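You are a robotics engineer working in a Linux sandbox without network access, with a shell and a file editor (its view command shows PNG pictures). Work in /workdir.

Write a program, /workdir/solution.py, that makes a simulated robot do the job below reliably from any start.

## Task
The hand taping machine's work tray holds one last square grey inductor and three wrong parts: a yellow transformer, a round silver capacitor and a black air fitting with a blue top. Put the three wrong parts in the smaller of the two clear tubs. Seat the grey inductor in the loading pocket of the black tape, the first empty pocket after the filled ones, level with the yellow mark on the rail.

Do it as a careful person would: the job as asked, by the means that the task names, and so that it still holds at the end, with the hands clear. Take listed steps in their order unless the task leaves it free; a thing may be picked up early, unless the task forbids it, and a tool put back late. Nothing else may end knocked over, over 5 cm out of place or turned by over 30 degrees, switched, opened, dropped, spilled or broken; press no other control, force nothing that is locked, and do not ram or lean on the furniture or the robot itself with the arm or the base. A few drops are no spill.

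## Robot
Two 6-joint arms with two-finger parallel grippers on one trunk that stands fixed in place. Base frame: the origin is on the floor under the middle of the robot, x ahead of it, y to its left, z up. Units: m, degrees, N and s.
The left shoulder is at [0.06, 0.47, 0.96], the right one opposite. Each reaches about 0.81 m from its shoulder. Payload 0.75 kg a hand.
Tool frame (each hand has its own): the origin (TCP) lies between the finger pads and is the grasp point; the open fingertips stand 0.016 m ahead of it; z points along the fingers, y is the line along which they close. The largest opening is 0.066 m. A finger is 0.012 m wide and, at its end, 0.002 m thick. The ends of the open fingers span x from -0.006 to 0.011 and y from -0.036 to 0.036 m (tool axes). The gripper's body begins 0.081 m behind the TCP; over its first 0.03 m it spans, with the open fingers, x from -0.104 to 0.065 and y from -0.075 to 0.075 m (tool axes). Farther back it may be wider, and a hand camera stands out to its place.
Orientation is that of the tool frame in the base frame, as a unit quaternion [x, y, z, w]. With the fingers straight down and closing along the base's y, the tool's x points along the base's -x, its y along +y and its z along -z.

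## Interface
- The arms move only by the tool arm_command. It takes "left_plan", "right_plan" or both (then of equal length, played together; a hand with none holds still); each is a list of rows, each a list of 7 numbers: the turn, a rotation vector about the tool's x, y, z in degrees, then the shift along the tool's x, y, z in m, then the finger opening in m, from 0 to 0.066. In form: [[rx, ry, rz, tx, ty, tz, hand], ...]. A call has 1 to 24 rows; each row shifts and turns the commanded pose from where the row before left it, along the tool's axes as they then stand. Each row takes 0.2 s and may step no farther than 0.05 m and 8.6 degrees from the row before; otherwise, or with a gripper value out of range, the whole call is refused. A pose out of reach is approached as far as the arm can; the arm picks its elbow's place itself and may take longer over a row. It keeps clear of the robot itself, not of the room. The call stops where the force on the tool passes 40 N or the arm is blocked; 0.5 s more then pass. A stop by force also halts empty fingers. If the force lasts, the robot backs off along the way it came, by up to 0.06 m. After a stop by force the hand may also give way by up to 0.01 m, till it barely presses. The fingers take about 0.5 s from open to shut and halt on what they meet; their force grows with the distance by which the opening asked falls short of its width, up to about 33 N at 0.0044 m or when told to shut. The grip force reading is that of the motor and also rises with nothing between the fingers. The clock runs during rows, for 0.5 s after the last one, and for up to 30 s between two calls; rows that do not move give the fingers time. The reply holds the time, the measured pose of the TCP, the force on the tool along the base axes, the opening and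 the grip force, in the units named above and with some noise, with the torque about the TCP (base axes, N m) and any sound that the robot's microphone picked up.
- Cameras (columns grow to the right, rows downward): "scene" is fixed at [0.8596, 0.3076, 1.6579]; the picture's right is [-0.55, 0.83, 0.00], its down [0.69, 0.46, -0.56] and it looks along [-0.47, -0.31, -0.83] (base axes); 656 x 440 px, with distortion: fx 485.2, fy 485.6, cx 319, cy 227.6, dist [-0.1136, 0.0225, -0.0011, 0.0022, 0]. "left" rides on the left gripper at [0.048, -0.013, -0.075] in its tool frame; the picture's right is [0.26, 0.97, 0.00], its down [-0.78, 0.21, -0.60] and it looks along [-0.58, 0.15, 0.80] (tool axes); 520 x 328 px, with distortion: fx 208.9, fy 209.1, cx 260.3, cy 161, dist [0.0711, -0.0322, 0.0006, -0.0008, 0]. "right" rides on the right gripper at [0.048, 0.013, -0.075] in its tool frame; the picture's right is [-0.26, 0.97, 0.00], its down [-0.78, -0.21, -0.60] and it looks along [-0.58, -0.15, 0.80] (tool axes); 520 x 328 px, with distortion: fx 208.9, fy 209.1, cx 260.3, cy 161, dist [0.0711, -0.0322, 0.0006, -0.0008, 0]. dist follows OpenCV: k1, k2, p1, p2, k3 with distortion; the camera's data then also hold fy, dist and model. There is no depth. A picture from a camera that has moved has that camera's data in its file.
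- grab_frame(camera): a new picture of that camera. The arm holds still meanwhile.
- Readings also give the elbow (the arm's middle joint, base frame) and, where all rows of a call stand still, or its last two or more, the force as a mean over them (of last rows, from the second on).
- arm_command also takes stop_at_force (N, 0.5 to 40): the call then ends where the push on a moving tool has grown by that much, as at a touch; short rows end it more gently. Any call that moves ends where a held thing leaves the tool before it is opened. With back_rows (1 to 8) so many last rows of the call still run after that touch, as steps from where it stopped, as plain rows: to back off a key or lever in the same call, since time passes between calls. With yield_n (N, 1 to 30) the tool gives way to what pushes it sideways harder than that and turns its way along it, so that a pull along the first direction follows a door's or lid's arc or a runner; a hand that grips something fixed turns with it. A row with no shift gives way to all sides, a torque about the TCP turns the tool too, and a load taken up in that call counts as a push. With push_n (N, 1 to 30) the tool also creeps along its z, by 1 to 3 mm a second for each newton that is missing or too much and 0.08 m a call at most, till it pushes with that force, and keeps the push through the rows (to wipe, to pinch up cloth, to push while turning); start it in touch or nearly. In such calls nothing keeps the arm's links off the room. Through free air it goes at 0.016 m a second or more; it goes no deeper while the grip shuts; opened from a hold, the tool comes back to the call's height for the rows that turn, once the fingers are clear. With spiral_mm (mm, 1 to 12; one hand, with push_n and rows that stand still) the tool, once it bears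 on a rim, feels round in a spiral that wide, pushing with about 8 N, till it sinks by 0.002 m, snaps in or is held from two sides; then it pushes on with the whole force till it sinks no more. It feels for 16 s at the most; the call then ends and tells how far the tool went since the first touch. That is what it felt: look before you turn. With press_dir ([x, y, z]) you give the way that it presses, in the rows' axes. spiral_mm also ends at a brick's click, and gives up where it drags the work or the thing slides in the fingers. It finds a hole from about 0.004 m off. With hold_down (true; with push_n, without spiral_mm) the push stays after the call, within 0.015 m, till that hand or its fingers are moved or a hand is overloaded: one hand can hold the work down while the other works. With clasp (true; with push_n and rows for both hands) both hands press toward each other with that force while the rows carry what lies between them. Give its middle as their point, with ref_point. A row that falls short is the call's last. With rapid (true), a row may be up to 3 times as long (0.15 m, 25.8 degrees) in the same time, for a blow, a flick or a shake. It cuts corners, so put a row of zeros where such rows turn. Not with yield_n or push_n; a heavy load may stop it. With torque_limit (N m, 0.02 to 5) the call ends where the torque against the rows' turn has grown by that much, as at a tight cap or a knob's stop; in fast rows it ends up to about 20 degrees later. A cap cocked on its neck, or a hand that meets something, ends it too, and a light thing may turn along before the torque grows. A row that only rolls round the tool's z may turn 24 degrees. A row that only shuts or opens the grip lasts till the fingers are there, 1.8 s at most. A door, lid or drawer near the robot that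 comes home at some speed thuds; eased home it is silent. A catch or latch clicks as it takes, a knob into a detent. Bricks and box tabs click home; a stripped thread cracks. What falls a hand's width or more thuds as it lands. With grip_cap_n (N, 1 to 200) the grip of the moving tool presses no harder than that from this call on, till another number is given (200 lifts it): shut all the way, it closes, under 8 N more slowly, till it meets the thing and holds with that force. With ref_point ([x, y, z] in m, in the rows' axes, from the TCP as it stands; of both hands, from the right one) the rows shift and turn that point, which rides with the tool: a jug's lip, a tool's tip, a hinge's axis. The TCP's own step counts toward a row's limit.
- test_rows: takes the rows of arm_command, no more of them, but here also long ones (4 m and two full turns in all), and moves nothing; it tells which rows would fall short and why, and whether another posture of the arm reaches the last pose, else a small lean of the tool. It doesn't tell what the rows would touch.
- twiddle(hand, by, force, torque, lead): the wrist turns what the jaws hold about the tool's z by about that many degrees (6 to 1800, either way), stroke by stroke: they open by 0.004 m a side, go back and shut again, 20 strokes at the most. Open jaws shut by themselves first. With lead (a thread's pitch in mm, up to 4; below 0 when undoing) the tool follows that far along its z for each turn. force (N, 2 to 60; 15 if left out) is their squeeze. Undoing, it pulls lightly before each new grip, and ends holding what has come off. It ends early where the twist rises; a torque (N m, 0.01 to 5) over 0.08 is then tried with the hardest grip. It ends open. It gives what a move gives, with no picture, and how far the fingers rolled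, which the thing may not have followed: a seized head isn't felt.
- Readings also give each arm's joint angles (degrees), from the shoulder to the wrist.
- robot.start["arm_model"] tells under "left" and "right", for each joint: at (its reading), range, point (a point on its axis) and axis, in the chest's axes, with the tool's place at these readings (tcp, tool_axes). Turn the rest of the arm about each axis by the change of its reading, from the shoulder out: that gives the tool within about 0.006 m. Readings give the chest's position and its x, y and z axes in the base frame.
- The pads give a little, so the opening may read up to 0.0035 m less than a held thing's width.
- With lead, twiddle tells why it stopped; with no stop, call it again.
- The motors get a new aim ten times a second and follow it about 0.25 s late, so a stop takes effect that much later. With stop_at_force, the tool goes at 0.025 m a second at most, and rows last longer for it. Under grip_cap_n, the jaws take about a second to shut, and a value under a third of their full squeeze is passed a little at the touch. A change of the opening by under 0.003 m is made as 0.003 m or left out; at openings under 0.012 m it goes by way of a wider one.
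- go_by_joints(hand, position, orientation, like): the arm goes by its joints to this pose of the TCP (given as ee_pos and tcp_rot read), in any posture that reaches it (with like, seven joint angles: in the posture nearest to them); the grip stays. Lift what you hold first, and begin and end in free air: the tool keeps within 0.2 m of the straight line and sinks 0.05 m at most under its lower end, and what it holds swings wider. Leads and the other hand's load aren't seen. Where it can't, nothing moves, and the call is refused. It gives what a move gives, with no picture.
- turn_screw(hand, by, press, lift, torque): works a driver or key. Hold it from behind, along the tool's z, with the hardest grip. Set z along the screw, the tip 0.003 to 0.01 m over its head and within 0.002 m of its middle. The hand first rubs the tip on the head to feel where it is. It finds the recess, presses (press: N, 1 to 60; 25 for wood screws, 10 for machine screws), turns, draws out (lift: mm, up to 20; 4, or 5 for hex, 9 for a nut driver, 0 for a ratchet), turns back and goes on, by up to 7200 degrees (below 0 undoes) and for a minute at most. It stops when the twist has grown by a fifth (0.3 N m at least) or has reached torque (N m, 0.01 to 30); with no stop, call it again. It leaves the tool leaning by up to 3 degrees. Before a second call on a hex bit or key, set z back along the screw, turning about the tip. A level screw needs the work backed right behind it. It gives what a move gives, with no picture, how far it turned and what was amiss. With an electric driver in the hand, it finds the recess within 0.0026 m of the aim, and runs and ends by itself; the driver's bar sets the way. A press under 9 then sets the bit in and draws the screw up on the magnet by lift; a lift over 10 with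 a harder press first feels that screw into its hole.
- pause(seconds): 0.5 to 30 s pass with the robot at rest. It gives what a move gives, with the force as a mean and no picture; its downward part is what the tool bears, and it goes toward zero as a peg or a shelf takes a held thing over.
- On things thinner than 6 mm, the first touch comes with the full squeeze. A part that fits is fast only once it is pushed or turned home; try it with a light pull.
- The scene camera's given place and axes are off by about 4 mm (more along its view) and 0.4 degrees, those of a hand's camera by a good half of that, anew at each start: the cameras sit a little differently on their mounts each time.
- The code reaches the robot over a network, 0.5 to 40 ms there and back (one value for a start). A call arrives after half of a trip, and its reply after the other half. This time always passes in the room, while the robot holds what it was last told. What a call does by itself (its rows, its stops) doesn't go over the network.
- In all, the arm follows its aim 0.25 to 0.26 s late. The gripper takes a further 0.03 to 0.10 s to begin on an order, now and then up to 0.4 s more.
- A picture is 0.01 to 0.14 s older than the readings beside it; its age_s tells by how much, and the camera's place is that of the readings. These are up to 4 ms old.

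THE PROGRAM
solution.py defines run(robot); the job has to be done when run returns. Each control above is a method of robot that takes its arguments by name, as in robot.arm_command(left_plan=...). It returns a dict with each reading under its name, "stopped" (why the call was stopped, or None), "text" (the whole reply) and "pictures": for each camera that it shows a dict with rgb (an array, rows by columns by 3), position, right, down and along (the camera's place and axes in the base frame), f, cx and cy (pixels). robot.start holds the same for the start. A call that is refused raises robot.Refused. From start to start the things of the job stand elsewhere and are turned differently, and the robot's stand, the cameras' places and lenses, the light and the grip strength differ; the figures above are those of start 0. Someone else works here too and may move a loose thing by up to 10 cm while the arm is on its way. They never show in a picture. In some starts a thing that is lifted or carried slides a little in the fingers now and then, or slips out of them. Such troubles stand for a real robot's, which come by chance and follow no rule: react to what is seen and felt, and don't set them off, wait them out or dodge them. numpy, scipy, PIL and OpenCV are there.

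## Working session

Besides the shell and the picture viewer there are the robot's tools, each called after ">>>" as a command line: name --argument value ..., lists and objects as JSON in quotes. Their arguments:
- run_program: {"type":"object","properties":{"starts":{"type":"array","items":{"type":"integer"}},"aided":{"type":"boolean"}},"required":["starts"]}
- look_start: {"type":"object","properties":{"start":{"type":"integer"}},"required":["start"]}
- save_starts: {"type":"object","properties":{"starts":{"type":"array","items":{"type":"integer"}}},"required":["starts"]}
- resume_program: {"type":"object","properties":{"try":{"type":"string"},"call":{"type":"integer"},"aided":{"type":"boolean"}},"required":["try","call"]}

Start 0 reads:
time: 0.0
left_ee_pos: [0.32, 0.1521, 1.0425]
left_tcp_rot: [0.0, 1.0, 0.004, -0.004]
left_ft_force: [0.8, -0.4, 0.1]
left_torque: [-0.03, -0.01, 0.0]
left_width: 0.0659
left_gripper_force: 0.1
left_joint angles: [50.7, 10.5, 0.0, 79.9, 0.0, 90.3, 50.7]
left_elbow: [0.1321, 0.3822, 1.2439]
right_ee_pos: [0.2765, -0.0872, 1.094]
right_tcp_rot: [0.0, 1.0, -0.006, -0.003]
right_ft_force: [0.7, -0.1, 0.1]
right_torque: [-0.01, 0.02, -0.01]
right_width: 0.0659
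right_gripper_force: 0.1
right_joint angles: [60.5, 18.2, 0.0, 58.9, 0.0, 103.7, 60.4]
right_elbow: [0.1341, -0.339, 1.2262]
chest position: [0.0002, -0.0002, 0.9599]
chest axes: [[1.0, -0.0002, 0.0], [0.0002, 1.0, 0.0], [0.0, 0.0, 1.0]]
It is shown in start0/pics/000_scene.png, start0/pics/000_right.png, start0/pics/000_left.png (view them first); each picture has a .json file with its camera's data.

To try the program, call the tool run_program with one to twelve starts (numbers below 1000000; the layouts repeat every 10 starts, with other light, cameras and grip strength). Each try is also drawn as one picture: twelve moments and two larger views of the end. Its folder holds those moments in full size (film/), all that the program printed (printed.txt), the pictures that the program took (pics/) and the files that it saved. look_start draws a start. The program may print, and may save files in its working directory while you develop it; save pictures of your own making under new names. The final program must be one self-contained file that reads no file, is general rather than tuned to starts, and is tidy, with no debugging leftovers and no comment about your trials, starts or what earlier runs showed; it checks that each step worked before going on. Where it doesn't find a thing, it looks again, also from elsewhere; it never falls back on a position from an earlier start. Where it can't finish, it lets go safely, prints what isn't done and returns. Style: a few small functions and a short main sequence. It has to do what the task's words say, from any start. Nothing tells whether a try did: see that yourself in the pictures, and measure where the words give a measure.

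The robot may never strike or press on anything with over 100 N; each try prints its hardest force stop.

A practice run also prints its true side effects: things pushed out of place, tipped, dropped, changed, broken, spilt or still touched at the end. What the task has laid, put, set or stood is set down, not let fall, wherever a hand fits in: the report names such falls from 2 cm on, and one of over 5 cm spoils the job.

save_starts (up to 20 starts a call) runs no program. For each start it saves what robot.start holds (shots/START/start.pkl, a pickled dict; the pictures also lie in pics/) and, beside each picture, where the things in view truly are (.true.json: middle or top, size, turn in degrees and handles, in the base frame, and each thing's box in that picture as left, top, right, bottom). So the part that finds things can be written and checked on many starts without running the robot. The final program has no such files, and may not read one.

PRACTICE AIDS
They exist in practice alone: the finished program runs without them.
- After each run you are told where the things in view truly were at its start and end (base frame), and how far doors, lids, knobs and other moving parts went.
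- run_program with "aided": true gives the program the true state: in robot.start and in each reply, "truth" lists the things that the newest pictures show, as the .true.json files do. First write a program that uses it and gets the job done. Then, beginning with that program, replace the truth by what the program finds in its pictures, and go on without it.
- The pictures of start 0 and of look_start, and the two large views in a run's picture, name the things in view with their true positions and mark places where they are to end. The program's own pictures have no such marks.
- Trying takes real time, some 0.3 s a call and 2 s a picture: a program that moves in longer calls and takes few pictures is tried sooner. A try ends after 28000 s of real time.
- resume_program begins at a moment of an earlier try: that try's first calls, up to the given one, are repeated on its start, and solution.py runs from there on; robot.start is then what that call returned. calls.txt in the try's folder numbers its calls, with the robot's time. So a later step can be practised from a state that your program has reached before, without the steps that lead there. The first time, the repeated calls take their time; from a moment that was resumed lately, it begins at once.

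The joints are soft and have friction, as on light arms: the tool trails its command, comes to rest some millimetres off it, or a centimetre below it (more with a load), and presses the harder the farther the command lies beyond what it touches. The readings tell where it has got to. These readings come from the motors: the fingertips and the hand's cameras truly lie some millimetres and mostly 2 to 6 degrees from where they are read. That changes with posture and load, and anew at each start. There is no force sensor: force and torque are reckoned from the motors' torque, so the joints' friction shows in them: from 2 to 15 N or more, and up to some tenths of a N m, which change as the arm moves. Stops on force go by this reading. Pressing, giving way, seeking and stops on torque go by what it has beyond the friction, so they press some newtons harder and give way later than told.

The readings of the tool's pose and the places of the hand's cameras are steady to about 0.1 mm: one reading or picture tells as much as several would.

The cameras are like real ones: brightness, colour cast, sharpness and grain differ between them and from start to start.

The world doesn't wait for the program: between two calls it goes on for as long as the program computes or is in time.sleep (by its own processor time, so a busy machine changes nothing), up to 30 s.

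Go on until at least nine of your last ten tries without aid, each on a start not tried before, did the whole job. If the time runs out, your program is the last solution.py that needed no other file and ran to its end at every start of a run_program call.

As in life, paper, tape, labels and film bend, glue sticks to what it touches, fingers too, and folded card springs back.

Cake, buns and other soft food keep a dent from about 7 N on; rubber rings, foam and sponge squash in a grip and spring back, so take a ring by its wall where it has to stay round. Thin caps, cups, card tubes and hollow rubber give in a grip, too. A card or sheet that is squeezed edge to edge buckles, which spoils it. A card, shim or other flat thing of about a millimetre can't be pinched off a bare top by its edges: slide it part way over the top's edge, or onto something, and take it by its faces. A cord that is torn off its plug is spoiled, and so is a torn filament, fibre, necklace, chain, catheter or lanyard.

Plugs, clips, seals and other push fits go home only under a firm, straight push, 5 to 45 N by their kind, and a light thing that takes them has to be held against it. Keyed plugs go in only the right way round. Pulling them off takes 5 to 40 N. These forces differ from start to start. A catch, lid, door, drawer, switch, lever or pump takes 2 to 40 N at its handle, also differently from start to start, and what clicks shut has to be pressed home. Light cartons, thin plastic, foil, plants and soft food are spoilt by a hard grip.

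```bash
cd /workdir; ls -laR . | head -50; cat start0/pics/*.json; nproc; python3 -c "import cv2, numpy, scipy; print(cv2.__version__, numpy.__version__, scipy.__version__)"
```

```text
.:
total 16
drwxr-xr-x  4 agent agent 4096 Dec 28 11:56 .
drwxr-xr-x 22 root  root  4096 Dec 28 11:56 ..
drwxr-xr-x  2 agent agent 4096 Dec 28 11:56 pics
drwxr-xr-x  3 agent agent 4096 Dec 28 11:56 start0

./pics:
total 8
drwxr-xr-x 2 agent agent 4096 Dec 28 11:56 .
drwxr-xr-x 4 agent agent 4096 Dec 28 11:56 ..

./start0:
total 12
drwxr-xr-x 3 agent agent 4096 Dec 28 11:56 .
drwxr-xr-x 4 agent agent 4096 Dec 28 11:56 ..
drwxr-xr-x 2 agent agent 4096 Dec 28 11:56 pics

./start0/pics:
total 928
drwxr-xr-x 2 agent agent   4096 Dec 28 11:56 .
drwxr-xr-x 3 agent agent   4096 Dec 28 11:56 ..
-rw-r--r-- 1 agent agent    277 Jan  1  1970 000_left.json
-rw-r--r-- 1 agent agent 251740 Jan  1  1970 000_left.png
-rw-r--r-- 1 agent agent    279 Jan  1  1970 000_right.json
-rw-r--r-- 1 agent agent 243068 Jan  1  1970 000_right.png
-rw-r--r-- 1 agent agent    275 Jan  1  1970 000_scene.json
-rw-r--r-- 1 agent agent 427539 Jan  1  1970 000_scene.png
{"position": [0.2729, 0.1393, 1.1184], "right": [-0.2555, 0.9668, 0.0108], "down": [0.7809, 0.1997, 0.5919], "along": [0.5701, 0.1596, -0.8059], "f": 208.9, "cx": 260.3, "cy": 161.0, "fy": 209.1, "dist": [0.0711, -0.0322, 0.0006, -0.0008, 0], "model": "radial", "age_s": 0.047}{"position": [0.2295, -0.0737, 1.1691], "right": [0.2557, 0.9667, -0.0131], "down": [0.7803, -0.1984, 0.5931], "along": [0.5708, -0.1618, -0.805], "f": 208.9, "cx": 260.3, "cy": 161.0, "fy": 209.1, "dist": [0.0711, -0.0322, 0.0006, -0.0008, 0], "model": "radial", "age_s": 0.018}{"position": [0.8596, 0.3076, 1.6579], "right": [-0.5529, 0.8332, 0.0], "down": [0.691, 0.4585, -0.5588], "along":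 [-0.4656, -0.309, -0.8293], "f": 485.2, "cx": 319.0, "cy": 227.6, "fy": 485.6, "dist": [-0.1136, 0.0225, -0.0011, 0.0022, 0], "model": "radial", "age_s": 0.064}2
4.12.0 2.3.5 1.16.1
```

View /workdir/start0/pics/000_scene.png

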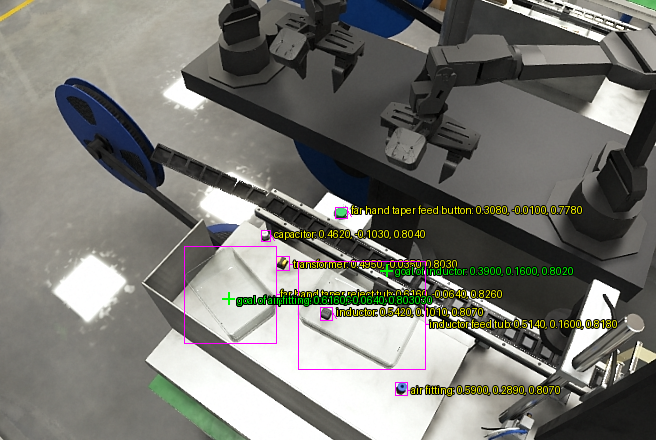

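View /workdir/start0/pics/000_right.png

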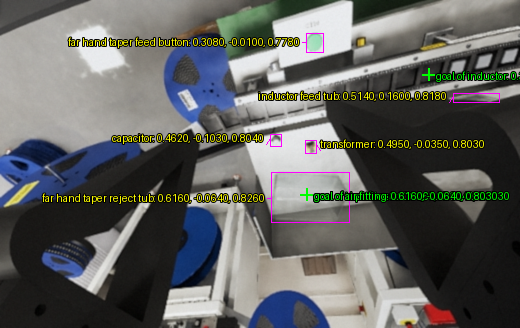

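View /workdir/start0/pics/000_left.png

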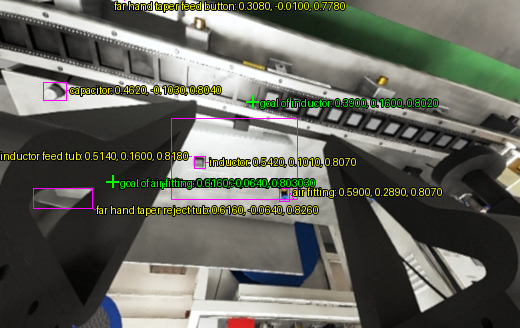

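>>> save_starts --starts '[0,1,2,3,4,5,6,7,8,9,10,11,12,13,14,15,16,17,18,19]'

```text
shots/0: start.pkl, pics/000_scene.true.json, pics/000_right.true.json, pics/000_left.true.json
shots/1: start.pkl, pics/000_scene.true.json, pics/000_right.true.json, pics/000_left.true.json
shots/2: start.pkl, pics/000_scene.true.json, pics/000_right.true.json, pics/000_left.true.json
shots/3: start.pkl, pics/000_scene.true.json, pics/000_right.true.json, pics/000_left.true.json
shots/4: start.pkl, pics/000_scene.true.json, pics/000_right.true.json, pics/000_left.true.json
shots/5: start.pkl, pics/000_scene.true.json, pics/000_right.true.json, pics/000_left.true.json
shots/6: start.pkl, pics/000_scene.true.json, pics/000_right.true.json, pics/000_left.true.json
shots/7: start.pkl, pics/000_scene.true.json, pics/000_right.true.json, pics/000_left.true.json
shots/8: start.pkl, pics/000_scene.true.json, pics/000_right.true.json, pics/000_left.true.json
shots/9: start.pkl, pics/000_scene.true.json, pics/000_right.true.json, pics/000_left.true.json
shots/10: start.pkl, pics/000_scene.true.json, pics/000_right.true.json, pics/000_left.true.json
shots/11: start.pkl, pics/000_scene.true.json, pics/000_right.true.json, pics/000_left.true.json
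shots/12: start.pkl, pics/000_scene.true.json, pics/000_right.true.json, pics/000_left.true.json
shots/13: start.pkl, pics/000_scene.true.json, pics/000_right.true.json, pics/000_left.true.json
shots/14: start.pkl, pics/000_scene.true.json, pics/000_right.true.json, pics/000_left.true.json
shots/15: start.pkl, pics/000_scene.true.json, pics/000_right.true.json, pics/000_left.true.json
shots/16: start.pkl, pics/000_scene.true.json, pics/000_right.true.json, pics/000_left.true.json
shots/17: start.pkl, pics/000_scene.true.json, pics/000_right.true.json, pics/000_left.true.json
shots/18: start.pkl, pics/000_scene.true.json, pics/000_right.true.json, pics/000_left.true.json
shots/19: start.pkl, pics/000_scene.true.json, pics/000_right.true.json, pics/000_left.true.json
```

```bash
cd /workdir; ls -R shots/0; cat shots/0/pics/000_scene.true.json; echo; python3 -c "
import pickle
s=pickle.load(open('shots/0/start.pkl','rb'))
for k,v in s.items():
    if k=='pictures':
        for c,p in v.items(): print(c,{kk:(vv if kk!='rgb' else vv.shape) for kk,vv in p.items()})
    else: print(k,':',v)
"
```

```text
shots/0:
pics
start.pkl

shots/0/pics:
000_left.json
000_left.png
000_left.true.json
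000_right.json
000_right.png
000_right.true.json
000_scene.json
000_scene.png
000_scene.true.json
{"time_s": 0.0, "things": [{"name": "transformer", "centre": [0.495, -0.035, 0.803], "size": [0.022, 0.018, 0.015], "yaw": 8.0, "tilt": 0, "foot_top_z": [0.796, 0.811], "box": [276, 256, 289, 270]}, {"name": "far hand taper reject tub", "centre": [0.616, -0.064, 0.826], "size": [0.16, 0.11, 0.06], "yaw": -106.0, "tilt": 0, "foot_top_z": [0.796, 0.856], "box": [184, 246, 276, 343]}, {"name": "capacitor", "centre": [0.462, -0.103, 0.804], "size": [0.017, 0.017, 0.017], "yaw": -44.0, "tilt": 0, "foot_top_z": [0.796, 0.813], "box": [261, 230, 270, 241]}, {"name": "air fitting", "centre": [0.59, 0.289, 0.807], "size": [0.018, 0.018, 0.022], "yaw": -19.0, "tilt": 0, "foot_top_z": [0.796, 0.818], "box": [395, 382, 407, 395]}, {"name": "inductor", "centre": [0.542, 0.101, 0.807], "size": [0.018, 0.018, 0.014], "yaw": -84.0, "tilt": 0, "foot_top_z": [0.8, 0.814], "box": [320, 307, 332, 320]}, {"name": "far hand taper loading pocket", "top": [0.39, 0.16, 0.802], "size": [0.03, 0.03], "yaw": -90.0}, {"name": "inductor feed tub", "centre": [0.514, 0.16, 0.818], "size": [0.2, 0.135, 0.045], "yaw": -86.0, "tilt": 0, "foot_top_z": [0.796, 0.841], "box": [298, 261, 425, 369]}, {"name": "far hand taper feed button", "centre": [0.308, -0.01, 0.778], "handles": [[0.308, -0.01, 0.782]], "moves": "slides", "axis": [0.0, 0.0, -1.0], "now": -0.0, "shut_open": [0.0, 0.004], "box": [335, 207, 347, 218]}]}
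stopped : None
text : time: 0.0
left_ee_pos: [0.32, 0.1521, 1.0425]
left_tcp_rot: [0.0, 1.0, 0.004, -0.004]
left_ft_force: [0.8, -0.4, 0.1]
left_torque: [-0.03, -0.01, 0.0]
left_width: 0.0659
left_gripper_force: 0.1
left_joint angles: [50.7, 10.5, 0.0, 79.9, 0.0, 90.3, 50.7]
left_elbow: [0.1321, 0.3822, 1.2439]
right_ee_pos: [0.2765, -0.0872, 1.094]
right_tcp_rot: [0.0, 1.0, -0.006, -0.003]
right_ft_force: [0.7, -0.1, 0.1]
right_torque: [-0.01, 0.02, -0.01]
right_width: 0.0659
right_gripper_force: 0.1
right_joint angles: [60.5, 18.2, 0.0, 58.9, 0.0, 103.7, 60.4]
right_elbow: [0.1341, -0.339, 1.2262]
chest position: [0.0002, -0.0002, 0.9599]
chest axes: [[1.0, -0.0002, 0.0], [0.0002, 1.0, 0.0], [0.0, 0.0, 1.0]]
time : 0.0
left_ee_pos : [0.32, 0.1521, 1.0425]
left_tcp_rot : [0.0, 1.0, 0.004, -0.004]
left_ft_force : [0.8, -0.4, 0.1]
left_torque : [-0.03, -0.01, 0.0]
left_width : 0.0659
left_gripper_force : 0.1
left_joint angles : [50.7, 10.5, 0.0, 79.9, 0.0, 90.3, 50.7]
left_elbow : [0.1321, 0.3822, 1.2439]
right_ee_pos : [0.2765, -0.0872, 1.094]
right_tcp_rot : [0.0, 1.0, -0.006, -0.003]
right_ft_force : [0.7, -0.1, 0.1]
right_torque : [-0.01, 0.02, -0.01]
right_width : 0.0659
right_gripper_force : 0.1
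right_joint angles : [60.5, 18.2, 0.0, 58.9, 0.0, 103.7, 60.4]
right_elbow : [0.1341, -0.339, 1.2262]
chest position : [0.0002, -0.0002, 0.9599]
chest axes : [[1.0, -0.0002, 0.0], [0.0002, 1.0, 0.0], [0.0, 0.0, 1.0]]
scene {'position': array([0.8596, 0.3076, 1.6579]), 'right': array([-0.5529,  0.8332,  0.    ]), 'down': array([ 0.691 ,  0.4585, -0.5588]), 'along': array([-0.4656, -0.309 , -0.8293]), 'f': 485.2, 'cx': 319.0, 'cy': 227.6, 'fy': 485.6, 'dist': array([-0.1136,  0.0225, -0.0011,  0.0022,  0.    ]), 'model': 'radial', 'age_s': 0.064, 'rgb': (440, 656, 3)}
right {'position': array([ 0.2295, -0.0737,  1.1691]), 'right': array([ 0.2557,  0.9667, -0.0131]), 'down': array([ 0.7803, -0.1984,  0.5931]), 'along': array([ 0.5708, -0.1618, -0.805 ]), 'f': 208.9, 'cx': 260.3, 'cy': 161.0, 'fy': 209.1, 'dist': array([ 0.0711, -0.0322,  0.0006, -0.0008,  0.    ]), 'model': 'radial', 'age_s': 0.018, 'rgb': (328, 520, 3)}
left {'position': array([0.2729, 0.1393, 1.1184]), 'right': array([-0.2555,  0.9668,  0.0108]), 'down': array([0.7809, 0.1997, 0.5919]), 'along': array([ 0.5701,  0.1596, -0.8059]), 'f': 208.9, 'cx': 260.3, 'cy': 161.0, 'fy': 209.1, 'dist': array([ 0.0711, -0.0322,  0.0006, -0.0008,  0.    ]), 'model': 'radial', 'age_s': 0.047, 'rgb': (328, 520, 3)}
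arm_model : {'left': {'at': [50.71, 10.48, 0.0, 79.9, 0.01, 90.31, 50.67], 'range': [[-175.0, 175.0], [-104.0, 70.0], [0.0, 0.0], [2.0, 178.0], [-175.0, 175.0], [-105.0, 126.0], [-175.0, 175.0]], 'point': [[0.06, 0.47, -0.048], [0.06, 0.47, 0.0], [0.06, 0.47, 0.0], [0.1316, 0.3825, 0.2842], [0.2583, 0.2277, 0.2829], [0.3216, 0.1503, 0.2822], [0.3208, 0.1512, 0.1775]], 'axis': [[0.0, 0.0, -1.0], [0.774, 0.6332, 0.0], [0.0, 0.0, 0.0], [0.774, 0.6332, 0.0], [-0.6332, 0.774, 0.0066], [0.774, 0.6332, -0.0002], [0.0078, -0.0091, 0.9999]], 'slides': [False, False, False, False, False, False, False], 'tcp': [0.3201, 0.1521, 0.0825], 'tool_axes': [[-1.0, 0.0, 0.007], [0.0001, 1.0, 0.0091], [-0.007, 0.0091, -0.9999]]}, 'right': {'at': [60.51, 18.17, 0.0, 58.89, 0.02, 103.71, 60.42], 'range': [[-175.0, 175.0], [-104.0, 70.0], [0.0, 0.0], [2.0, 178.0], [-175.0, 175.0], [-105.0, 126.0], [-175.0, 175.0]], 'point': [[0.06, -0.47, -0.0481], [0.06, -0.47, 0.0], [0.06, -0.47, 0.0], [0.1339, -0.3393, 0.2665], [0.2299, -0.1696, 0.3112], [0.2779, -0.0848, 0.3336], [0.2771, -0.086, 0.2289]], 'axis': [[0.0, 0.0, 1.0], [-0.8704, 0.4923, 0.0], [0.0, 0.0, 0.0], [-0.8704, 0.4923, 0.0], [0.4798, 0.8483, 0.2239], [-0.8704, 0.4923, 0.0004], [-0.007, -0.0116, -0.9999]], 'slides': [False, False, False, False, False, False, False], 'tcp': [0.2766, -0.0871, 0.1339], 'tool_axes': [[-1.0, -0.0007, 0.0062], [-0.0008, 0.9999, -0.0116], [-0.0062, -0.0116, -0.9999]]}}
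```

```bash
cd /workdir; python3 -c "
import json
for i in range(20):
    t=json.load(open(f'shots/{i}/pics/000_scene.true.json'))
    print(i)
    print(json.dumps(t)[:3000] if i==1 else '')
"
```

```text
0

1
{"time_s": 0.0, "things": [{"name": "transformer", "centre": [0.501, 0.029, 0.803], "size": [0.022, 0.018, 0.015], "yaw": 107.0, "tilt": 0, "foot_top_z": [0.796, 0.811], "box": [277, 288, 292, 301]}, {"name": "far hand taper reject tub", "centre": [0.62, -0.007, 0.826], "size": [0.16, 0.11, 0.06], "yaw": -177.0, "tilt": 0, "foot_top_z": [0.796, 0.856], "box": [179, 272, 278, 352]}, {"name": "capacitor", "centre": [0.473, -0.1, 0.804], "size": [0.017, 0.017, 0.017], "yaw": 108.0, "tilt": 0, "foot_top_z": [0.796, 0.813], "box": [223, 258, 233, 270]}, {"name": "air fitting", "centre": [0.582, 0.326, 0.807], "size": [0.018, 0.018, 0.022], "yaw": -136.0, "tilt": 0, "foot_top_z": [0.796, 0.818], "box": [440, 376, 455, 396]}, {"name": "inductor", "centre": [0.579, 0.122, 0.807], "size": [0.018, 0.018, 0.014], "yaw": -84.0, "tilt": 0, "foot_top_z": [0.8, 0.814], "box": [308, 335, 323, 350]}, {"name": "far hand taper loading pocket", "top": [0.39, 0.16, 0.802], "size": [0.03, 0.03], "yaw": -90.0}, {"name": "far hand taper feed button", "centre": [0.308, -0.01, 0.778], "handles": [[0.308, -0.01, 0.782]], "moves": "slides", "axis": [0.0, 0.0, -1.0], "now": -0.0, "shut_open": [0.0, 0.004], "box": [304, 230, 316, 240]}, {"name": "inductor feed tub", "centre": [0.55, 0.18, 0.818], "size": [0.2, 0.135, 0.045], "yaw": -86.0, "tilt": 0, "foot_top_z": [0.796, 0.841], "box": [282, 282, 432, 390]}]}
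2

3

4

5

6

7

8

9

10

11

12

13

14

15

16

17

18

19
```

```bash
cd /workdir; python3 -c "
import json,pickle
for i in range(20):
    t=json.load(open(f'shots/{i}/pics/000_scene.true.json'))
    s=pickle.load(open(f'shots/{i}/start.pkl','rb'))
    print('---',i, s['chest position'], s['chest axes'][0], s['left_ee_pos'], s['right_ee_pos'], s['pictures']['scene']['position'], s['pictures']['scene']['along'], s['pictures']['scene']['f'], s['arm_model']['left']['point'][1])
    if i<12:
      for x in sorted(t['things'],key=lambda x:x['name']):
        print('   ',x['name'], x.get('centre',x.get('top')), x.get('size'), x.get('yaw'), x.get('tilt'), x.get('foot_top_z'))
"
python3 -c "
import pickle, cv2, numpy as np
ims=[pickle.load(open(f'/workdir/shots/{i}/start.pkl','rb'))['pictures']['scene']['rgb'] for i in range(20)]
for k in range(0,20,4):
    m=np.vstack([np.hstack(ims[k:k+2]),np.hstack(ims[k+2:k+4])])
    cv2.imwrite(f'/tmp/m{k}.png',cv2.resize(m[...,::-1],None,fx=1.4,fy=1.4,interpolation=cv2.INTER_CUBIC))
"
```

```text
--- 0 [0.0002, -0.0002, 0.9599] [1.0, -0.0002, 0.0] [0.32, 0.1521, 1.0425] [0.2765, -0.0872, 1.094] [0.8596 0.3076 1.6579] [-0.4656 -0.309  -0.8293] 485.2 [0.06, 0.47, 0.0]
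    air fitting [0.59, 0.289, 0.807] [0.018, 0.018, 0.022] -19.0 0 [0.796, 0.818]
    capacitor [0.462, -0.103, 0.804] [0.017, 0.017, 0.017] -44.0 0 [0.796, 0.813]
    far hand taper feed button [0.308, -0.01, 0.778] None None None None
    far hand taper loading pocket [0.39, 0.16, 0.802] [0.03, 0.03] -90.0 None None
    far hand taper reject tub [0.616, -0.064, 0.826] [0.16, 0.11, 0.06] -106.0 0 [0.796, 0.856]
    inductor [0.542, 0.101, 0.807] [0.018, 0.018, 0.014] -84.0 0 [0.8, 0.814]
    inductor feed tub [0.514, 0.16, 0.818] [0.2, 0.135, 0.045] -86.0 0 [0.796, 0.841]
    transformer [0.495, -0.035, 0.803] [0.022, 0.018, 0.015] 8.0 0 [0.796, 0.811]
--- 1 [0.0, 0.0, 0.96] [1.0, 0.0, 0.0] [0.2799, 0.2171, 1.1534] [0.284, -0.0614, 1.0919] [1.0524 0.3416 1.4272] [-0.7295 -0.3165 -0.6063] 514.7 [0.06, 0.47, 0.0]
    air fitting [0.582, 0.326, 0.807] [0.018, 0.018, 0.022] -136.0 0 [0.796, 0.818]
    capacitor [0.473, -0.1, 0.804] [0.017, 0.017, 0.017] 108.0 0 [0.796, 0.813]
    far hand taper feed button [0.308, -0.01, 0.778] None None None None
    far hand taper loading pocket [0.39, 0.16, 0.802] [0.03, 0.03] -90.0 None None
    far hand taper reject tub [0.62, -0.007, 0.826] [0.16, 0.11, 0.06] -177.0 0 [0.796, 0.856]
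    inductor [0.579, 0.122, 0.807] [0.018, 0.018, 0.014] -84.0 0 [0.8, 0.814]
    inductor feed tub [0.55, 0.18, 0.818] [0.2, 0.135, 0.045] -86.0 0 [0.796, 0.841]
    transformer [0.501, 0.029, 0.803] [0.022, 0.018, 0.015] 107.0 0 [0.796, 0.811]
--- 2 [-0.0, -0.0001, 0.96] [1.0, -0.0002, 0.0] [0.3359, 0.1122, 1.0408] [0.2714, -0.1024, 1.0827] [ 1.0641 -0.2589  1.4435] [-0.6862  0.3392 -0.6435] 474.1 [0.06, 0.47, 0.0]
    air fitting [0.555, 0.247, 0.807] [0.018, 0.018, 0.022] -68.0 0 [0.796, 0.818]
    capacitor [0.462, -0.105, 0.804] [0.017, 0.017, 0.017] 113.0 0 [0.796, 0.813]
    far hand taper feed button [0.308, -0.06, 0.778] None None None None
    far hand taper loading pocket [0.39, 0.11, 0.802] [0.03, 0.03] -90.0 None None
    far hand taper reject tub [0.611, -0.136, 0.826] [0.16, 0.11, 0.06] 171.0 0 [0.796, 0.856]
    inductor [0.542, 0.051, 0.807] [0.018, 0.018, 0.014] -84.0 0 [0.8, 0.814]
    inductor feed tub [0.513, 0.11, 0.818] [0.2, 0.135, 0.045] -86.0 0 [0.796, 0.841]
    transformer [0.494, -0.148, 0.803] [0.022, 0.018, 0.015] -127.0 0 [0.796, 0.811]
--- 3 [-0.0, 0.0001, 0.9601] [1.0, -0.0002, 0.0] [0.2847, 0.2109, 1.1178] [0.3622, -0.674, 1.0586] [1.1719 0.0543 1.6019] [-0.7326 -0.1391 -0.6663] 458.4 [0.06, 0.47, 0.0]
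    air fitting [0.47, 0.342, 0.807] [0.018, 0.018, 0.022] 99.0 0 [0.796, 0.818]
    capacitor [0.522, -0.061, 0.804] [0.017, 0.017, 0.017] -128.0 0 [0.796, 0.813]
    far hand taper feed button [0.308, -0.01, 0.778] None None None None
    far hand taper loading pocket [0.39, 0.16, 0.802] [0.03, 0.03] -90.0 None None
    far hand taper reject tub [0.635, -0.024, 0.826] [0.16, 0.11, 0.06] -93.0 0 [0.796, 0.856]
    far hand taper supply spindle [0.467, -0.58, 0.83] None None None None
    inductor [0.579, 0.143, 0.807] [0.018, 0.018, 0.014] -84.0 0 [0.8, 0.814]
    inductor feed tub [0.55, 0.201, 0.818] [0.2, 0.135, 0.045] -86.0 0 [0.796, 0.841]
    narrow carrier tape reel [0.459, -0.58, 0.828] [0.33, 0.33, 0.029] 90.0 90 [0.634, 1.022]
    transformer [0.48, -0.081, 0.803] [0.022, 0.018, 0.015] 47.0 0 [0.796, 0.811]
--- 4 [0.0, 0.0002, 0.9601] [1.0, -0.0002, 0.0] [0.316, 0.161, 1.0421] [0.2775, -0.0844, 1.0646] [ 0.6882 -0.6075  1.401 ] [-0.333   0.7396 -0.5849] 507.8 [0.06, 0.47, 0.0]
    air fitting [0.582, 0.303, 0.807] [0.018, 0.018, 0.022] -89.0 0 [0.796, 0.818]
    capacitor [0.468, -0.098, 0.804] [0.017, 0.017, 0.017] 102.0 0 [0.796, 0.813]
    far hand taper feed button [0.308, -0.06, 0.778] None None None None
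    far hand taper loading pocket [0.39, 0.11, 0.802] [0.03, 0.03] -90.0 None None
    far hand taper reject tub [0.61, -0.084, 0.826] [0.16, 0.11, 0.06] 165.0 0 [0.796, 0.856]
    inductor [0.542, 0.052, 0.807] [0.018, 0.018, 0.014] -84.0 0 [0.8, 0.814]
    inductor feed tub [0.513, 0.11, 0.818] [0.2, 0.135, 0.045] -86.0 0 [0.796, 0.841]
    transformer [0.468, -0.037, 0.803] [0.022, 0.018, 0.015] 87.0 0 [0.796, 0.811]
--- 5 [-0.0, 0.0, 0.9601] [1.0, 0.0, 0.0] [0.2592, 0.1301, 1.1087] [0.3235, -0.1444, 1.0422] [0.5812 0.5139 1.6378] [-0.2034 -0.5402 -0.8166] 496.3 [0.06, 0.47, 0.0]
    air fitting [0.539, 0.251, 0.807] [0.018, 0.018, 0.022] 79.0 0 [0.796, 0.818]
    capacitor [0.521, -0.188, 0.804] [0.017, 0.017, 0.017] -78.0 0 [0.796, 0.813]
    far hand taper feed button [0.308, -0.06, 0.778] None None None None
    far hand taper loading pocket [0.39, 0.11, 0.802] [0.03, 0.03] -90.0 None None
    far hand taper reject tub [0.605, -0.115, 0.826] [0.16, 0.11, 0.06] -93.0 0 [0.796, 0.856]
    inductor [0.549, 0.052, 0.807] [0.018, 0.018, 0.014] -84.0 0 [0.8, 0.814]
    inductor feed tub [0.52, 0.11, 0.818] [0.2, 0.135, 0.045] -86.0 0 [0.796, 0.841]
    transformer [0.519, -0.078, 0.803] [0.022, 0.018, 0.015] 87.0 0 [0.796, 0.811]
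--- 6 [0.0001, 0.0001, 0.96] [1.0, 0.0, 0.0] [0.2662, 0.1158, 1.076] [0.3392, -0.1025, 1.0415] [0.9867 0.3702 1.53  ] [-0.6146 -0.3624 -0.7007] 547.4 [0.06, 0.47, 0.0]
    air fitting [0.562, 0.295, 0.807] [0.018, 0.018, 0.022] 82.0 0 [0.796, 0.818]
    capacitor [0.49, -0.073, 0.804] [0.017, 0.017, 0.017] -96.0 0 [0.796, 0.813]
    far hand taper feed button [0.308, -0.06, 0.778] None None None None
    far hand taper loading pocket [0.39, 0.11, 0.802] [0.03, 0.03] -90.0 None None
    far hand taper reject tub [0.635, -0.081, 0.826] [0.16, 0.11, 0.06] -93.0 0 [0.796, 0.856]
    inductor [0.579, 0.086, 0.807] [0.018, 0.018, 0.014] -84.0 0 [0.8, 0.814]
    inductor feed tub [0.55, 0.144, 0.818] [0.2, 0.135, 0.045] -86.0 0 [0.796, 0.841]
    transformer [0.541, -0.126, 0.803] [0.022, 0.018, 0.015] 129.0 0 [0.796, 0.811]
--- 7 [-0.0001, 0.0001, 0.9601] [1.0, -0.0002, 0.0] [0.3031, 0.1832, 1.0748] [0.3559, -0.6808, 1.0328] [0.5733 0.3933 1.7835] [-0.124  -0.3599 -0.9247] 521.4 [0.06, 0.47, 0.0]
    air fitting [0.576, 0.291, 0.807] [0.018, 0.018, 0.022] 64.0 0 [0.796, 0.818]
    capacitor [0.467, -0.079, 0.804] [0.017, 0.017, 0.017] -70.0 0 [0.796, 0.813]
    far hand taper feed button [0.308, -0.01, 0.778] None None None None
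    far hand taper loading pocket [0.39, 0.16, 0.802] [0.03, 0.03] -90.0 None None
    far hand taper reject tub [0.606, -0.065, 0.826] [0.16, 0.11, 0.06] -93.0 0 [0.796, 0.856]
    far hand taper supply spindle [0.467, -0.58, 0.83] None None None None
    inductor [0.55, 0.102, 0.807] [0.018, 0.018, 0.014] -84.0 0 [0.8, 0.814]
    inductor feed tub [0.521, 0.16, 0.818] [0.2, 0.135, 0.045] -86.0 0 [0.796, 0.841]
    narrow carrier tape reel [0.459, -0.58, 0.828] [0.33, 0.33, 0.029] 90.0 90 [0.634, 1.022]
    transformer [0.516, -0.004, 0.803] [0.022, 0.018, 0.015] -81.0 0 [0.796, 0.811]
--- 8 [0.0001, 0.0001, 0.9601] [1.0, -0.0002, 0.0] [0.2683, 0.1118, 1.0968] [0.2605, -0.1272, 1.0869] [ 0.7041 -0.4515  1.6454] [-0.2624  0.475  -0.84  ] 457.5 [0.06, 0.47, 0.0]
    air fitting [0.618, 0.224, 0.807] [0.018, 0.018, 0.022] 21.0 0 [0.796, 0.818]
    capacitor [0.58, -0.183, 0.804] [0.017, 0.017, 0.017] -56.0 0 [0.796, 0.813]
    far hand taper feed button [0.358, -0.11, 0.778] None None None None
    far hand taper loading pocket [0.44, 0.06, 0.802] [0.03, 0.03] -90.0 None None
    far hand taper reject tub [0.671, -0.14, 0.826] [0.16, 0.11, 0.06] 84.0 0 [0.796, 0.856]
    inductor [0.629, 0.034, 0.807] [0.018, 0.018, 0.014] -84.0 0 [0.8, 0.814]
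    inductor feed tub [0.6, 0.093, 0.818] [0.2, 0.135, 0.045] -86.0 0 [0.796, 0.841]
    transformer [0.537, -0.078, 0.803] [0.022, 0.018, 0.015] 70.0 0 [0.796, 0.811]
--- 9 [-0.0, 0.0, 0.9599] [1.0, 0.0, 0.0] [0.3063, 0.179, 1.0788] [0.327, -0.1371, 1.0423] [0.9691 0.072  1.6448] [-0.598  -0.0164 -0.8014] 496.0 [0.06, 0.47, 0.0]
    air fitting [0.458, 0.291, 0.807] [0.018, 0.018, 0.022] 100.0 0 [0.796, 0.818]
    capacitor [0.465, 0.013, 0.804] [0.017, 0.017, 0.017] -42.0 0 [0.796, 0.813]
    far hand taper feed button [0.308, -0.06, 0.778] None None None None
    far hand taper loading pocket [0.39, 0.11, 0.802] [0.03, 0.03] -90.0 None None
    far hand taper reject tub [0.646, -0.104, 0.826] [0.16, 0.11, 0.06] 84.0 0 [0.796, 0.856]
    inductor [0.579, 0.094, 0.807] [0.018, 0.018, 0.014] -84.0 0 [0.8, 0.814]
    inductor feed tub [0.55, 0.152, 0.818] [0.2, 0.135, 0.045] -86.0 0 [0.796, 0.841]
    transformer [0.471, -0.109, 0.803] [0.022, 0.018, 0.015] -61.0 0 [0.796, 0.811]
--- 10 [-0.0001, 0.0001, 0.9602] [1.0, -0.0002, 0.0] [0.3483, 0.2326, 1.0429] [0.2733, -0.0971, 1.0696] [ 0.6962 -0.5453  1.4769] [-0.334   0.6568 -0.676 ] 492.7 [0.06, 0.47, 0.0]
    air fitting [0.59, 0.289, 0.807] [0.018, 0.018, 0.022] -19.0 0 [0.796, 0.818]
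    capacitor [0.462, -0.103, 0.804] [0.017, 0.017, 0.017] -44.0 0 [0.796, 0.813]
    far hand taper feed button [0.308, -0.01, 0.778] None None None None
    far hand taper loading pocket [0.39, 0.16, 0.802] [0.03, 0.03] -90.0 None None
    far hand taper reject tub [0.616, -0.064, 0.826] [0.16, 0.11, 0.06] -106.0 0 [0.796, 0.856]
    inductor [0.542, 0.101, 0.807] [0.018, 0.018, 0.014] -84.0 0 [0.8, 0.814]
    inductor feed tub [0.514, 0.16, 0.818] [0.2, 0.135, 0.045] -86.0 0 [0.796, 0.841]
    transformer [0.495, -0.035, 0.803] [0.022, 0.018, 0.015] 8.0 0 [0.796, 0.811]
--- 11 [0.0002, 0.0001, 0.96] [1.0, -0.0002, 0.0] [0.2887, 0.2052, 1.1227] [0.3392, -0.1013, 1.0415] [0.7401 0.4487 1.642 ] [-0.3342 -0.4332 -0.837 ] 449.5 [0.06, 0.47, 0.0]
    air fitting [0.582, 0.326, 0.807] [0.018, 0.018, 0.022] -136.0 0 [0.796, 0.818]
    capacitor [0.473, -0.1, 0.804] [0.017, 0.017, 0.017] 108.0 0 [0.796, 0.813]
    far hand taper feed button [0.308, -0.01, 0.778] None None None None
    far hand taper loading pocket [0.39, 0.16, 0.802] [0.03, 0.03] -90.0 None None
    far hand taper reject tub [0.62, -0.007, 0.826] [0.16, 0.11, 0.06] -177.0 0 [0.796, 0.856]
    inductor [0.579, 0.122, 0.807] [0.018, 0.018, 0.014] -84.0 0 [0.8, 0.814]
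    inductor feed tub [0.55, 0.18, 0.818] [0.2, 0.135, 0.045] -86.0 0 [0.796, 0.841]
    transformer [0.501, 0.029, 0.803] [0.022, 0.018, 0.015] 107.0 0 [0.796, 0.811]
--- 12 [0.0, -0.0001, 0.96] [1.0, 0.0, 0.0] [0.263, 0.1226, 1.0748] [0.3233, -0.1442, 1.0421] [0.8446 0.416  1.6015] [-0.4609 -0.4496 -0.7651] 509.8 [0.06, 0.47, 0.0]
--- 13 [-0.0001, -0.0001, 0.9599] [1.0, 0.0, 0.0] [0.311, 0.1697, 1.091] [0.3443, -0.0813, 1.0405] [ 1.1187 -0.0641  1.4011] [-0.806   0.2053 -0.5551] 547.4 [0.06, 0.47, 0.0]
--- 14 [0.0, -0.0001, 0.9601] [1.0, 0.0, 0.0] [0.3088, 0.1739, 1.0757] [0.341, -0.0959, 1.0413] [0.8977 0.4409 1.5827] [-0.505  -0.4244 -0.7516] 496.8 [0.06, 0.47, 0.0]
--- 15 [0.0, -0.0, 0.9599] [1.0, 0.0, 0.0] [0.26, 0.1285, 1.11] [0.3286, -0.1316, 1.0416] [0.595  0.5113 1.6357] [-0.2163 -0.538  -0.8148] 495.6 [0.06, 0.47, 0.0]
--- 16 [-0.0001, -0.0, 0.96] [1.0, 0.0, 0.0] [0.3168, 0.1583, 1.0422] [0.3418, -0.0933, 1.0411] [ 0.7963 -0.4647  1.5145] [-0.4012  0.5584 -0.7261] 482.5 [0.06, 0.47, 0.0]
--- 17 [0.0001, -0.0001, 0.96] [1.0, -0.0002, 0.0] [0.3085, 0.1741, 1.094] [0.2773, -0.0864, 1.0948] [0.9481 0.1126 1.6077] [-0.607  -0.0283 -0.7942] 547.4 [0.06, 0.47, 0.0]
--- 18 [0.0001, 0.0002, 0.9601] [1.0, 0.0, 0.0] [0.3214, 0.1499, 1.0423] [0.3269, -0.1358, 1.0422] [0.9009 0.4958 1.502 ] [-0.3849 -0.6225 -0.6814] 489.6 [0.06, 0.47, 0.0]
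--- 19 [0.0, -0.0, 0.9599] [1.0, -0.0002, 0.0] [0.366, 0.2035, 1.0424] [0.2776, -0.0853, 1.0819] [ 0.9638 -0.1305  1.6222] [-0.5524  0.2086 -0.8071] 445.5 [0.06, 0.47, 0.0]
```

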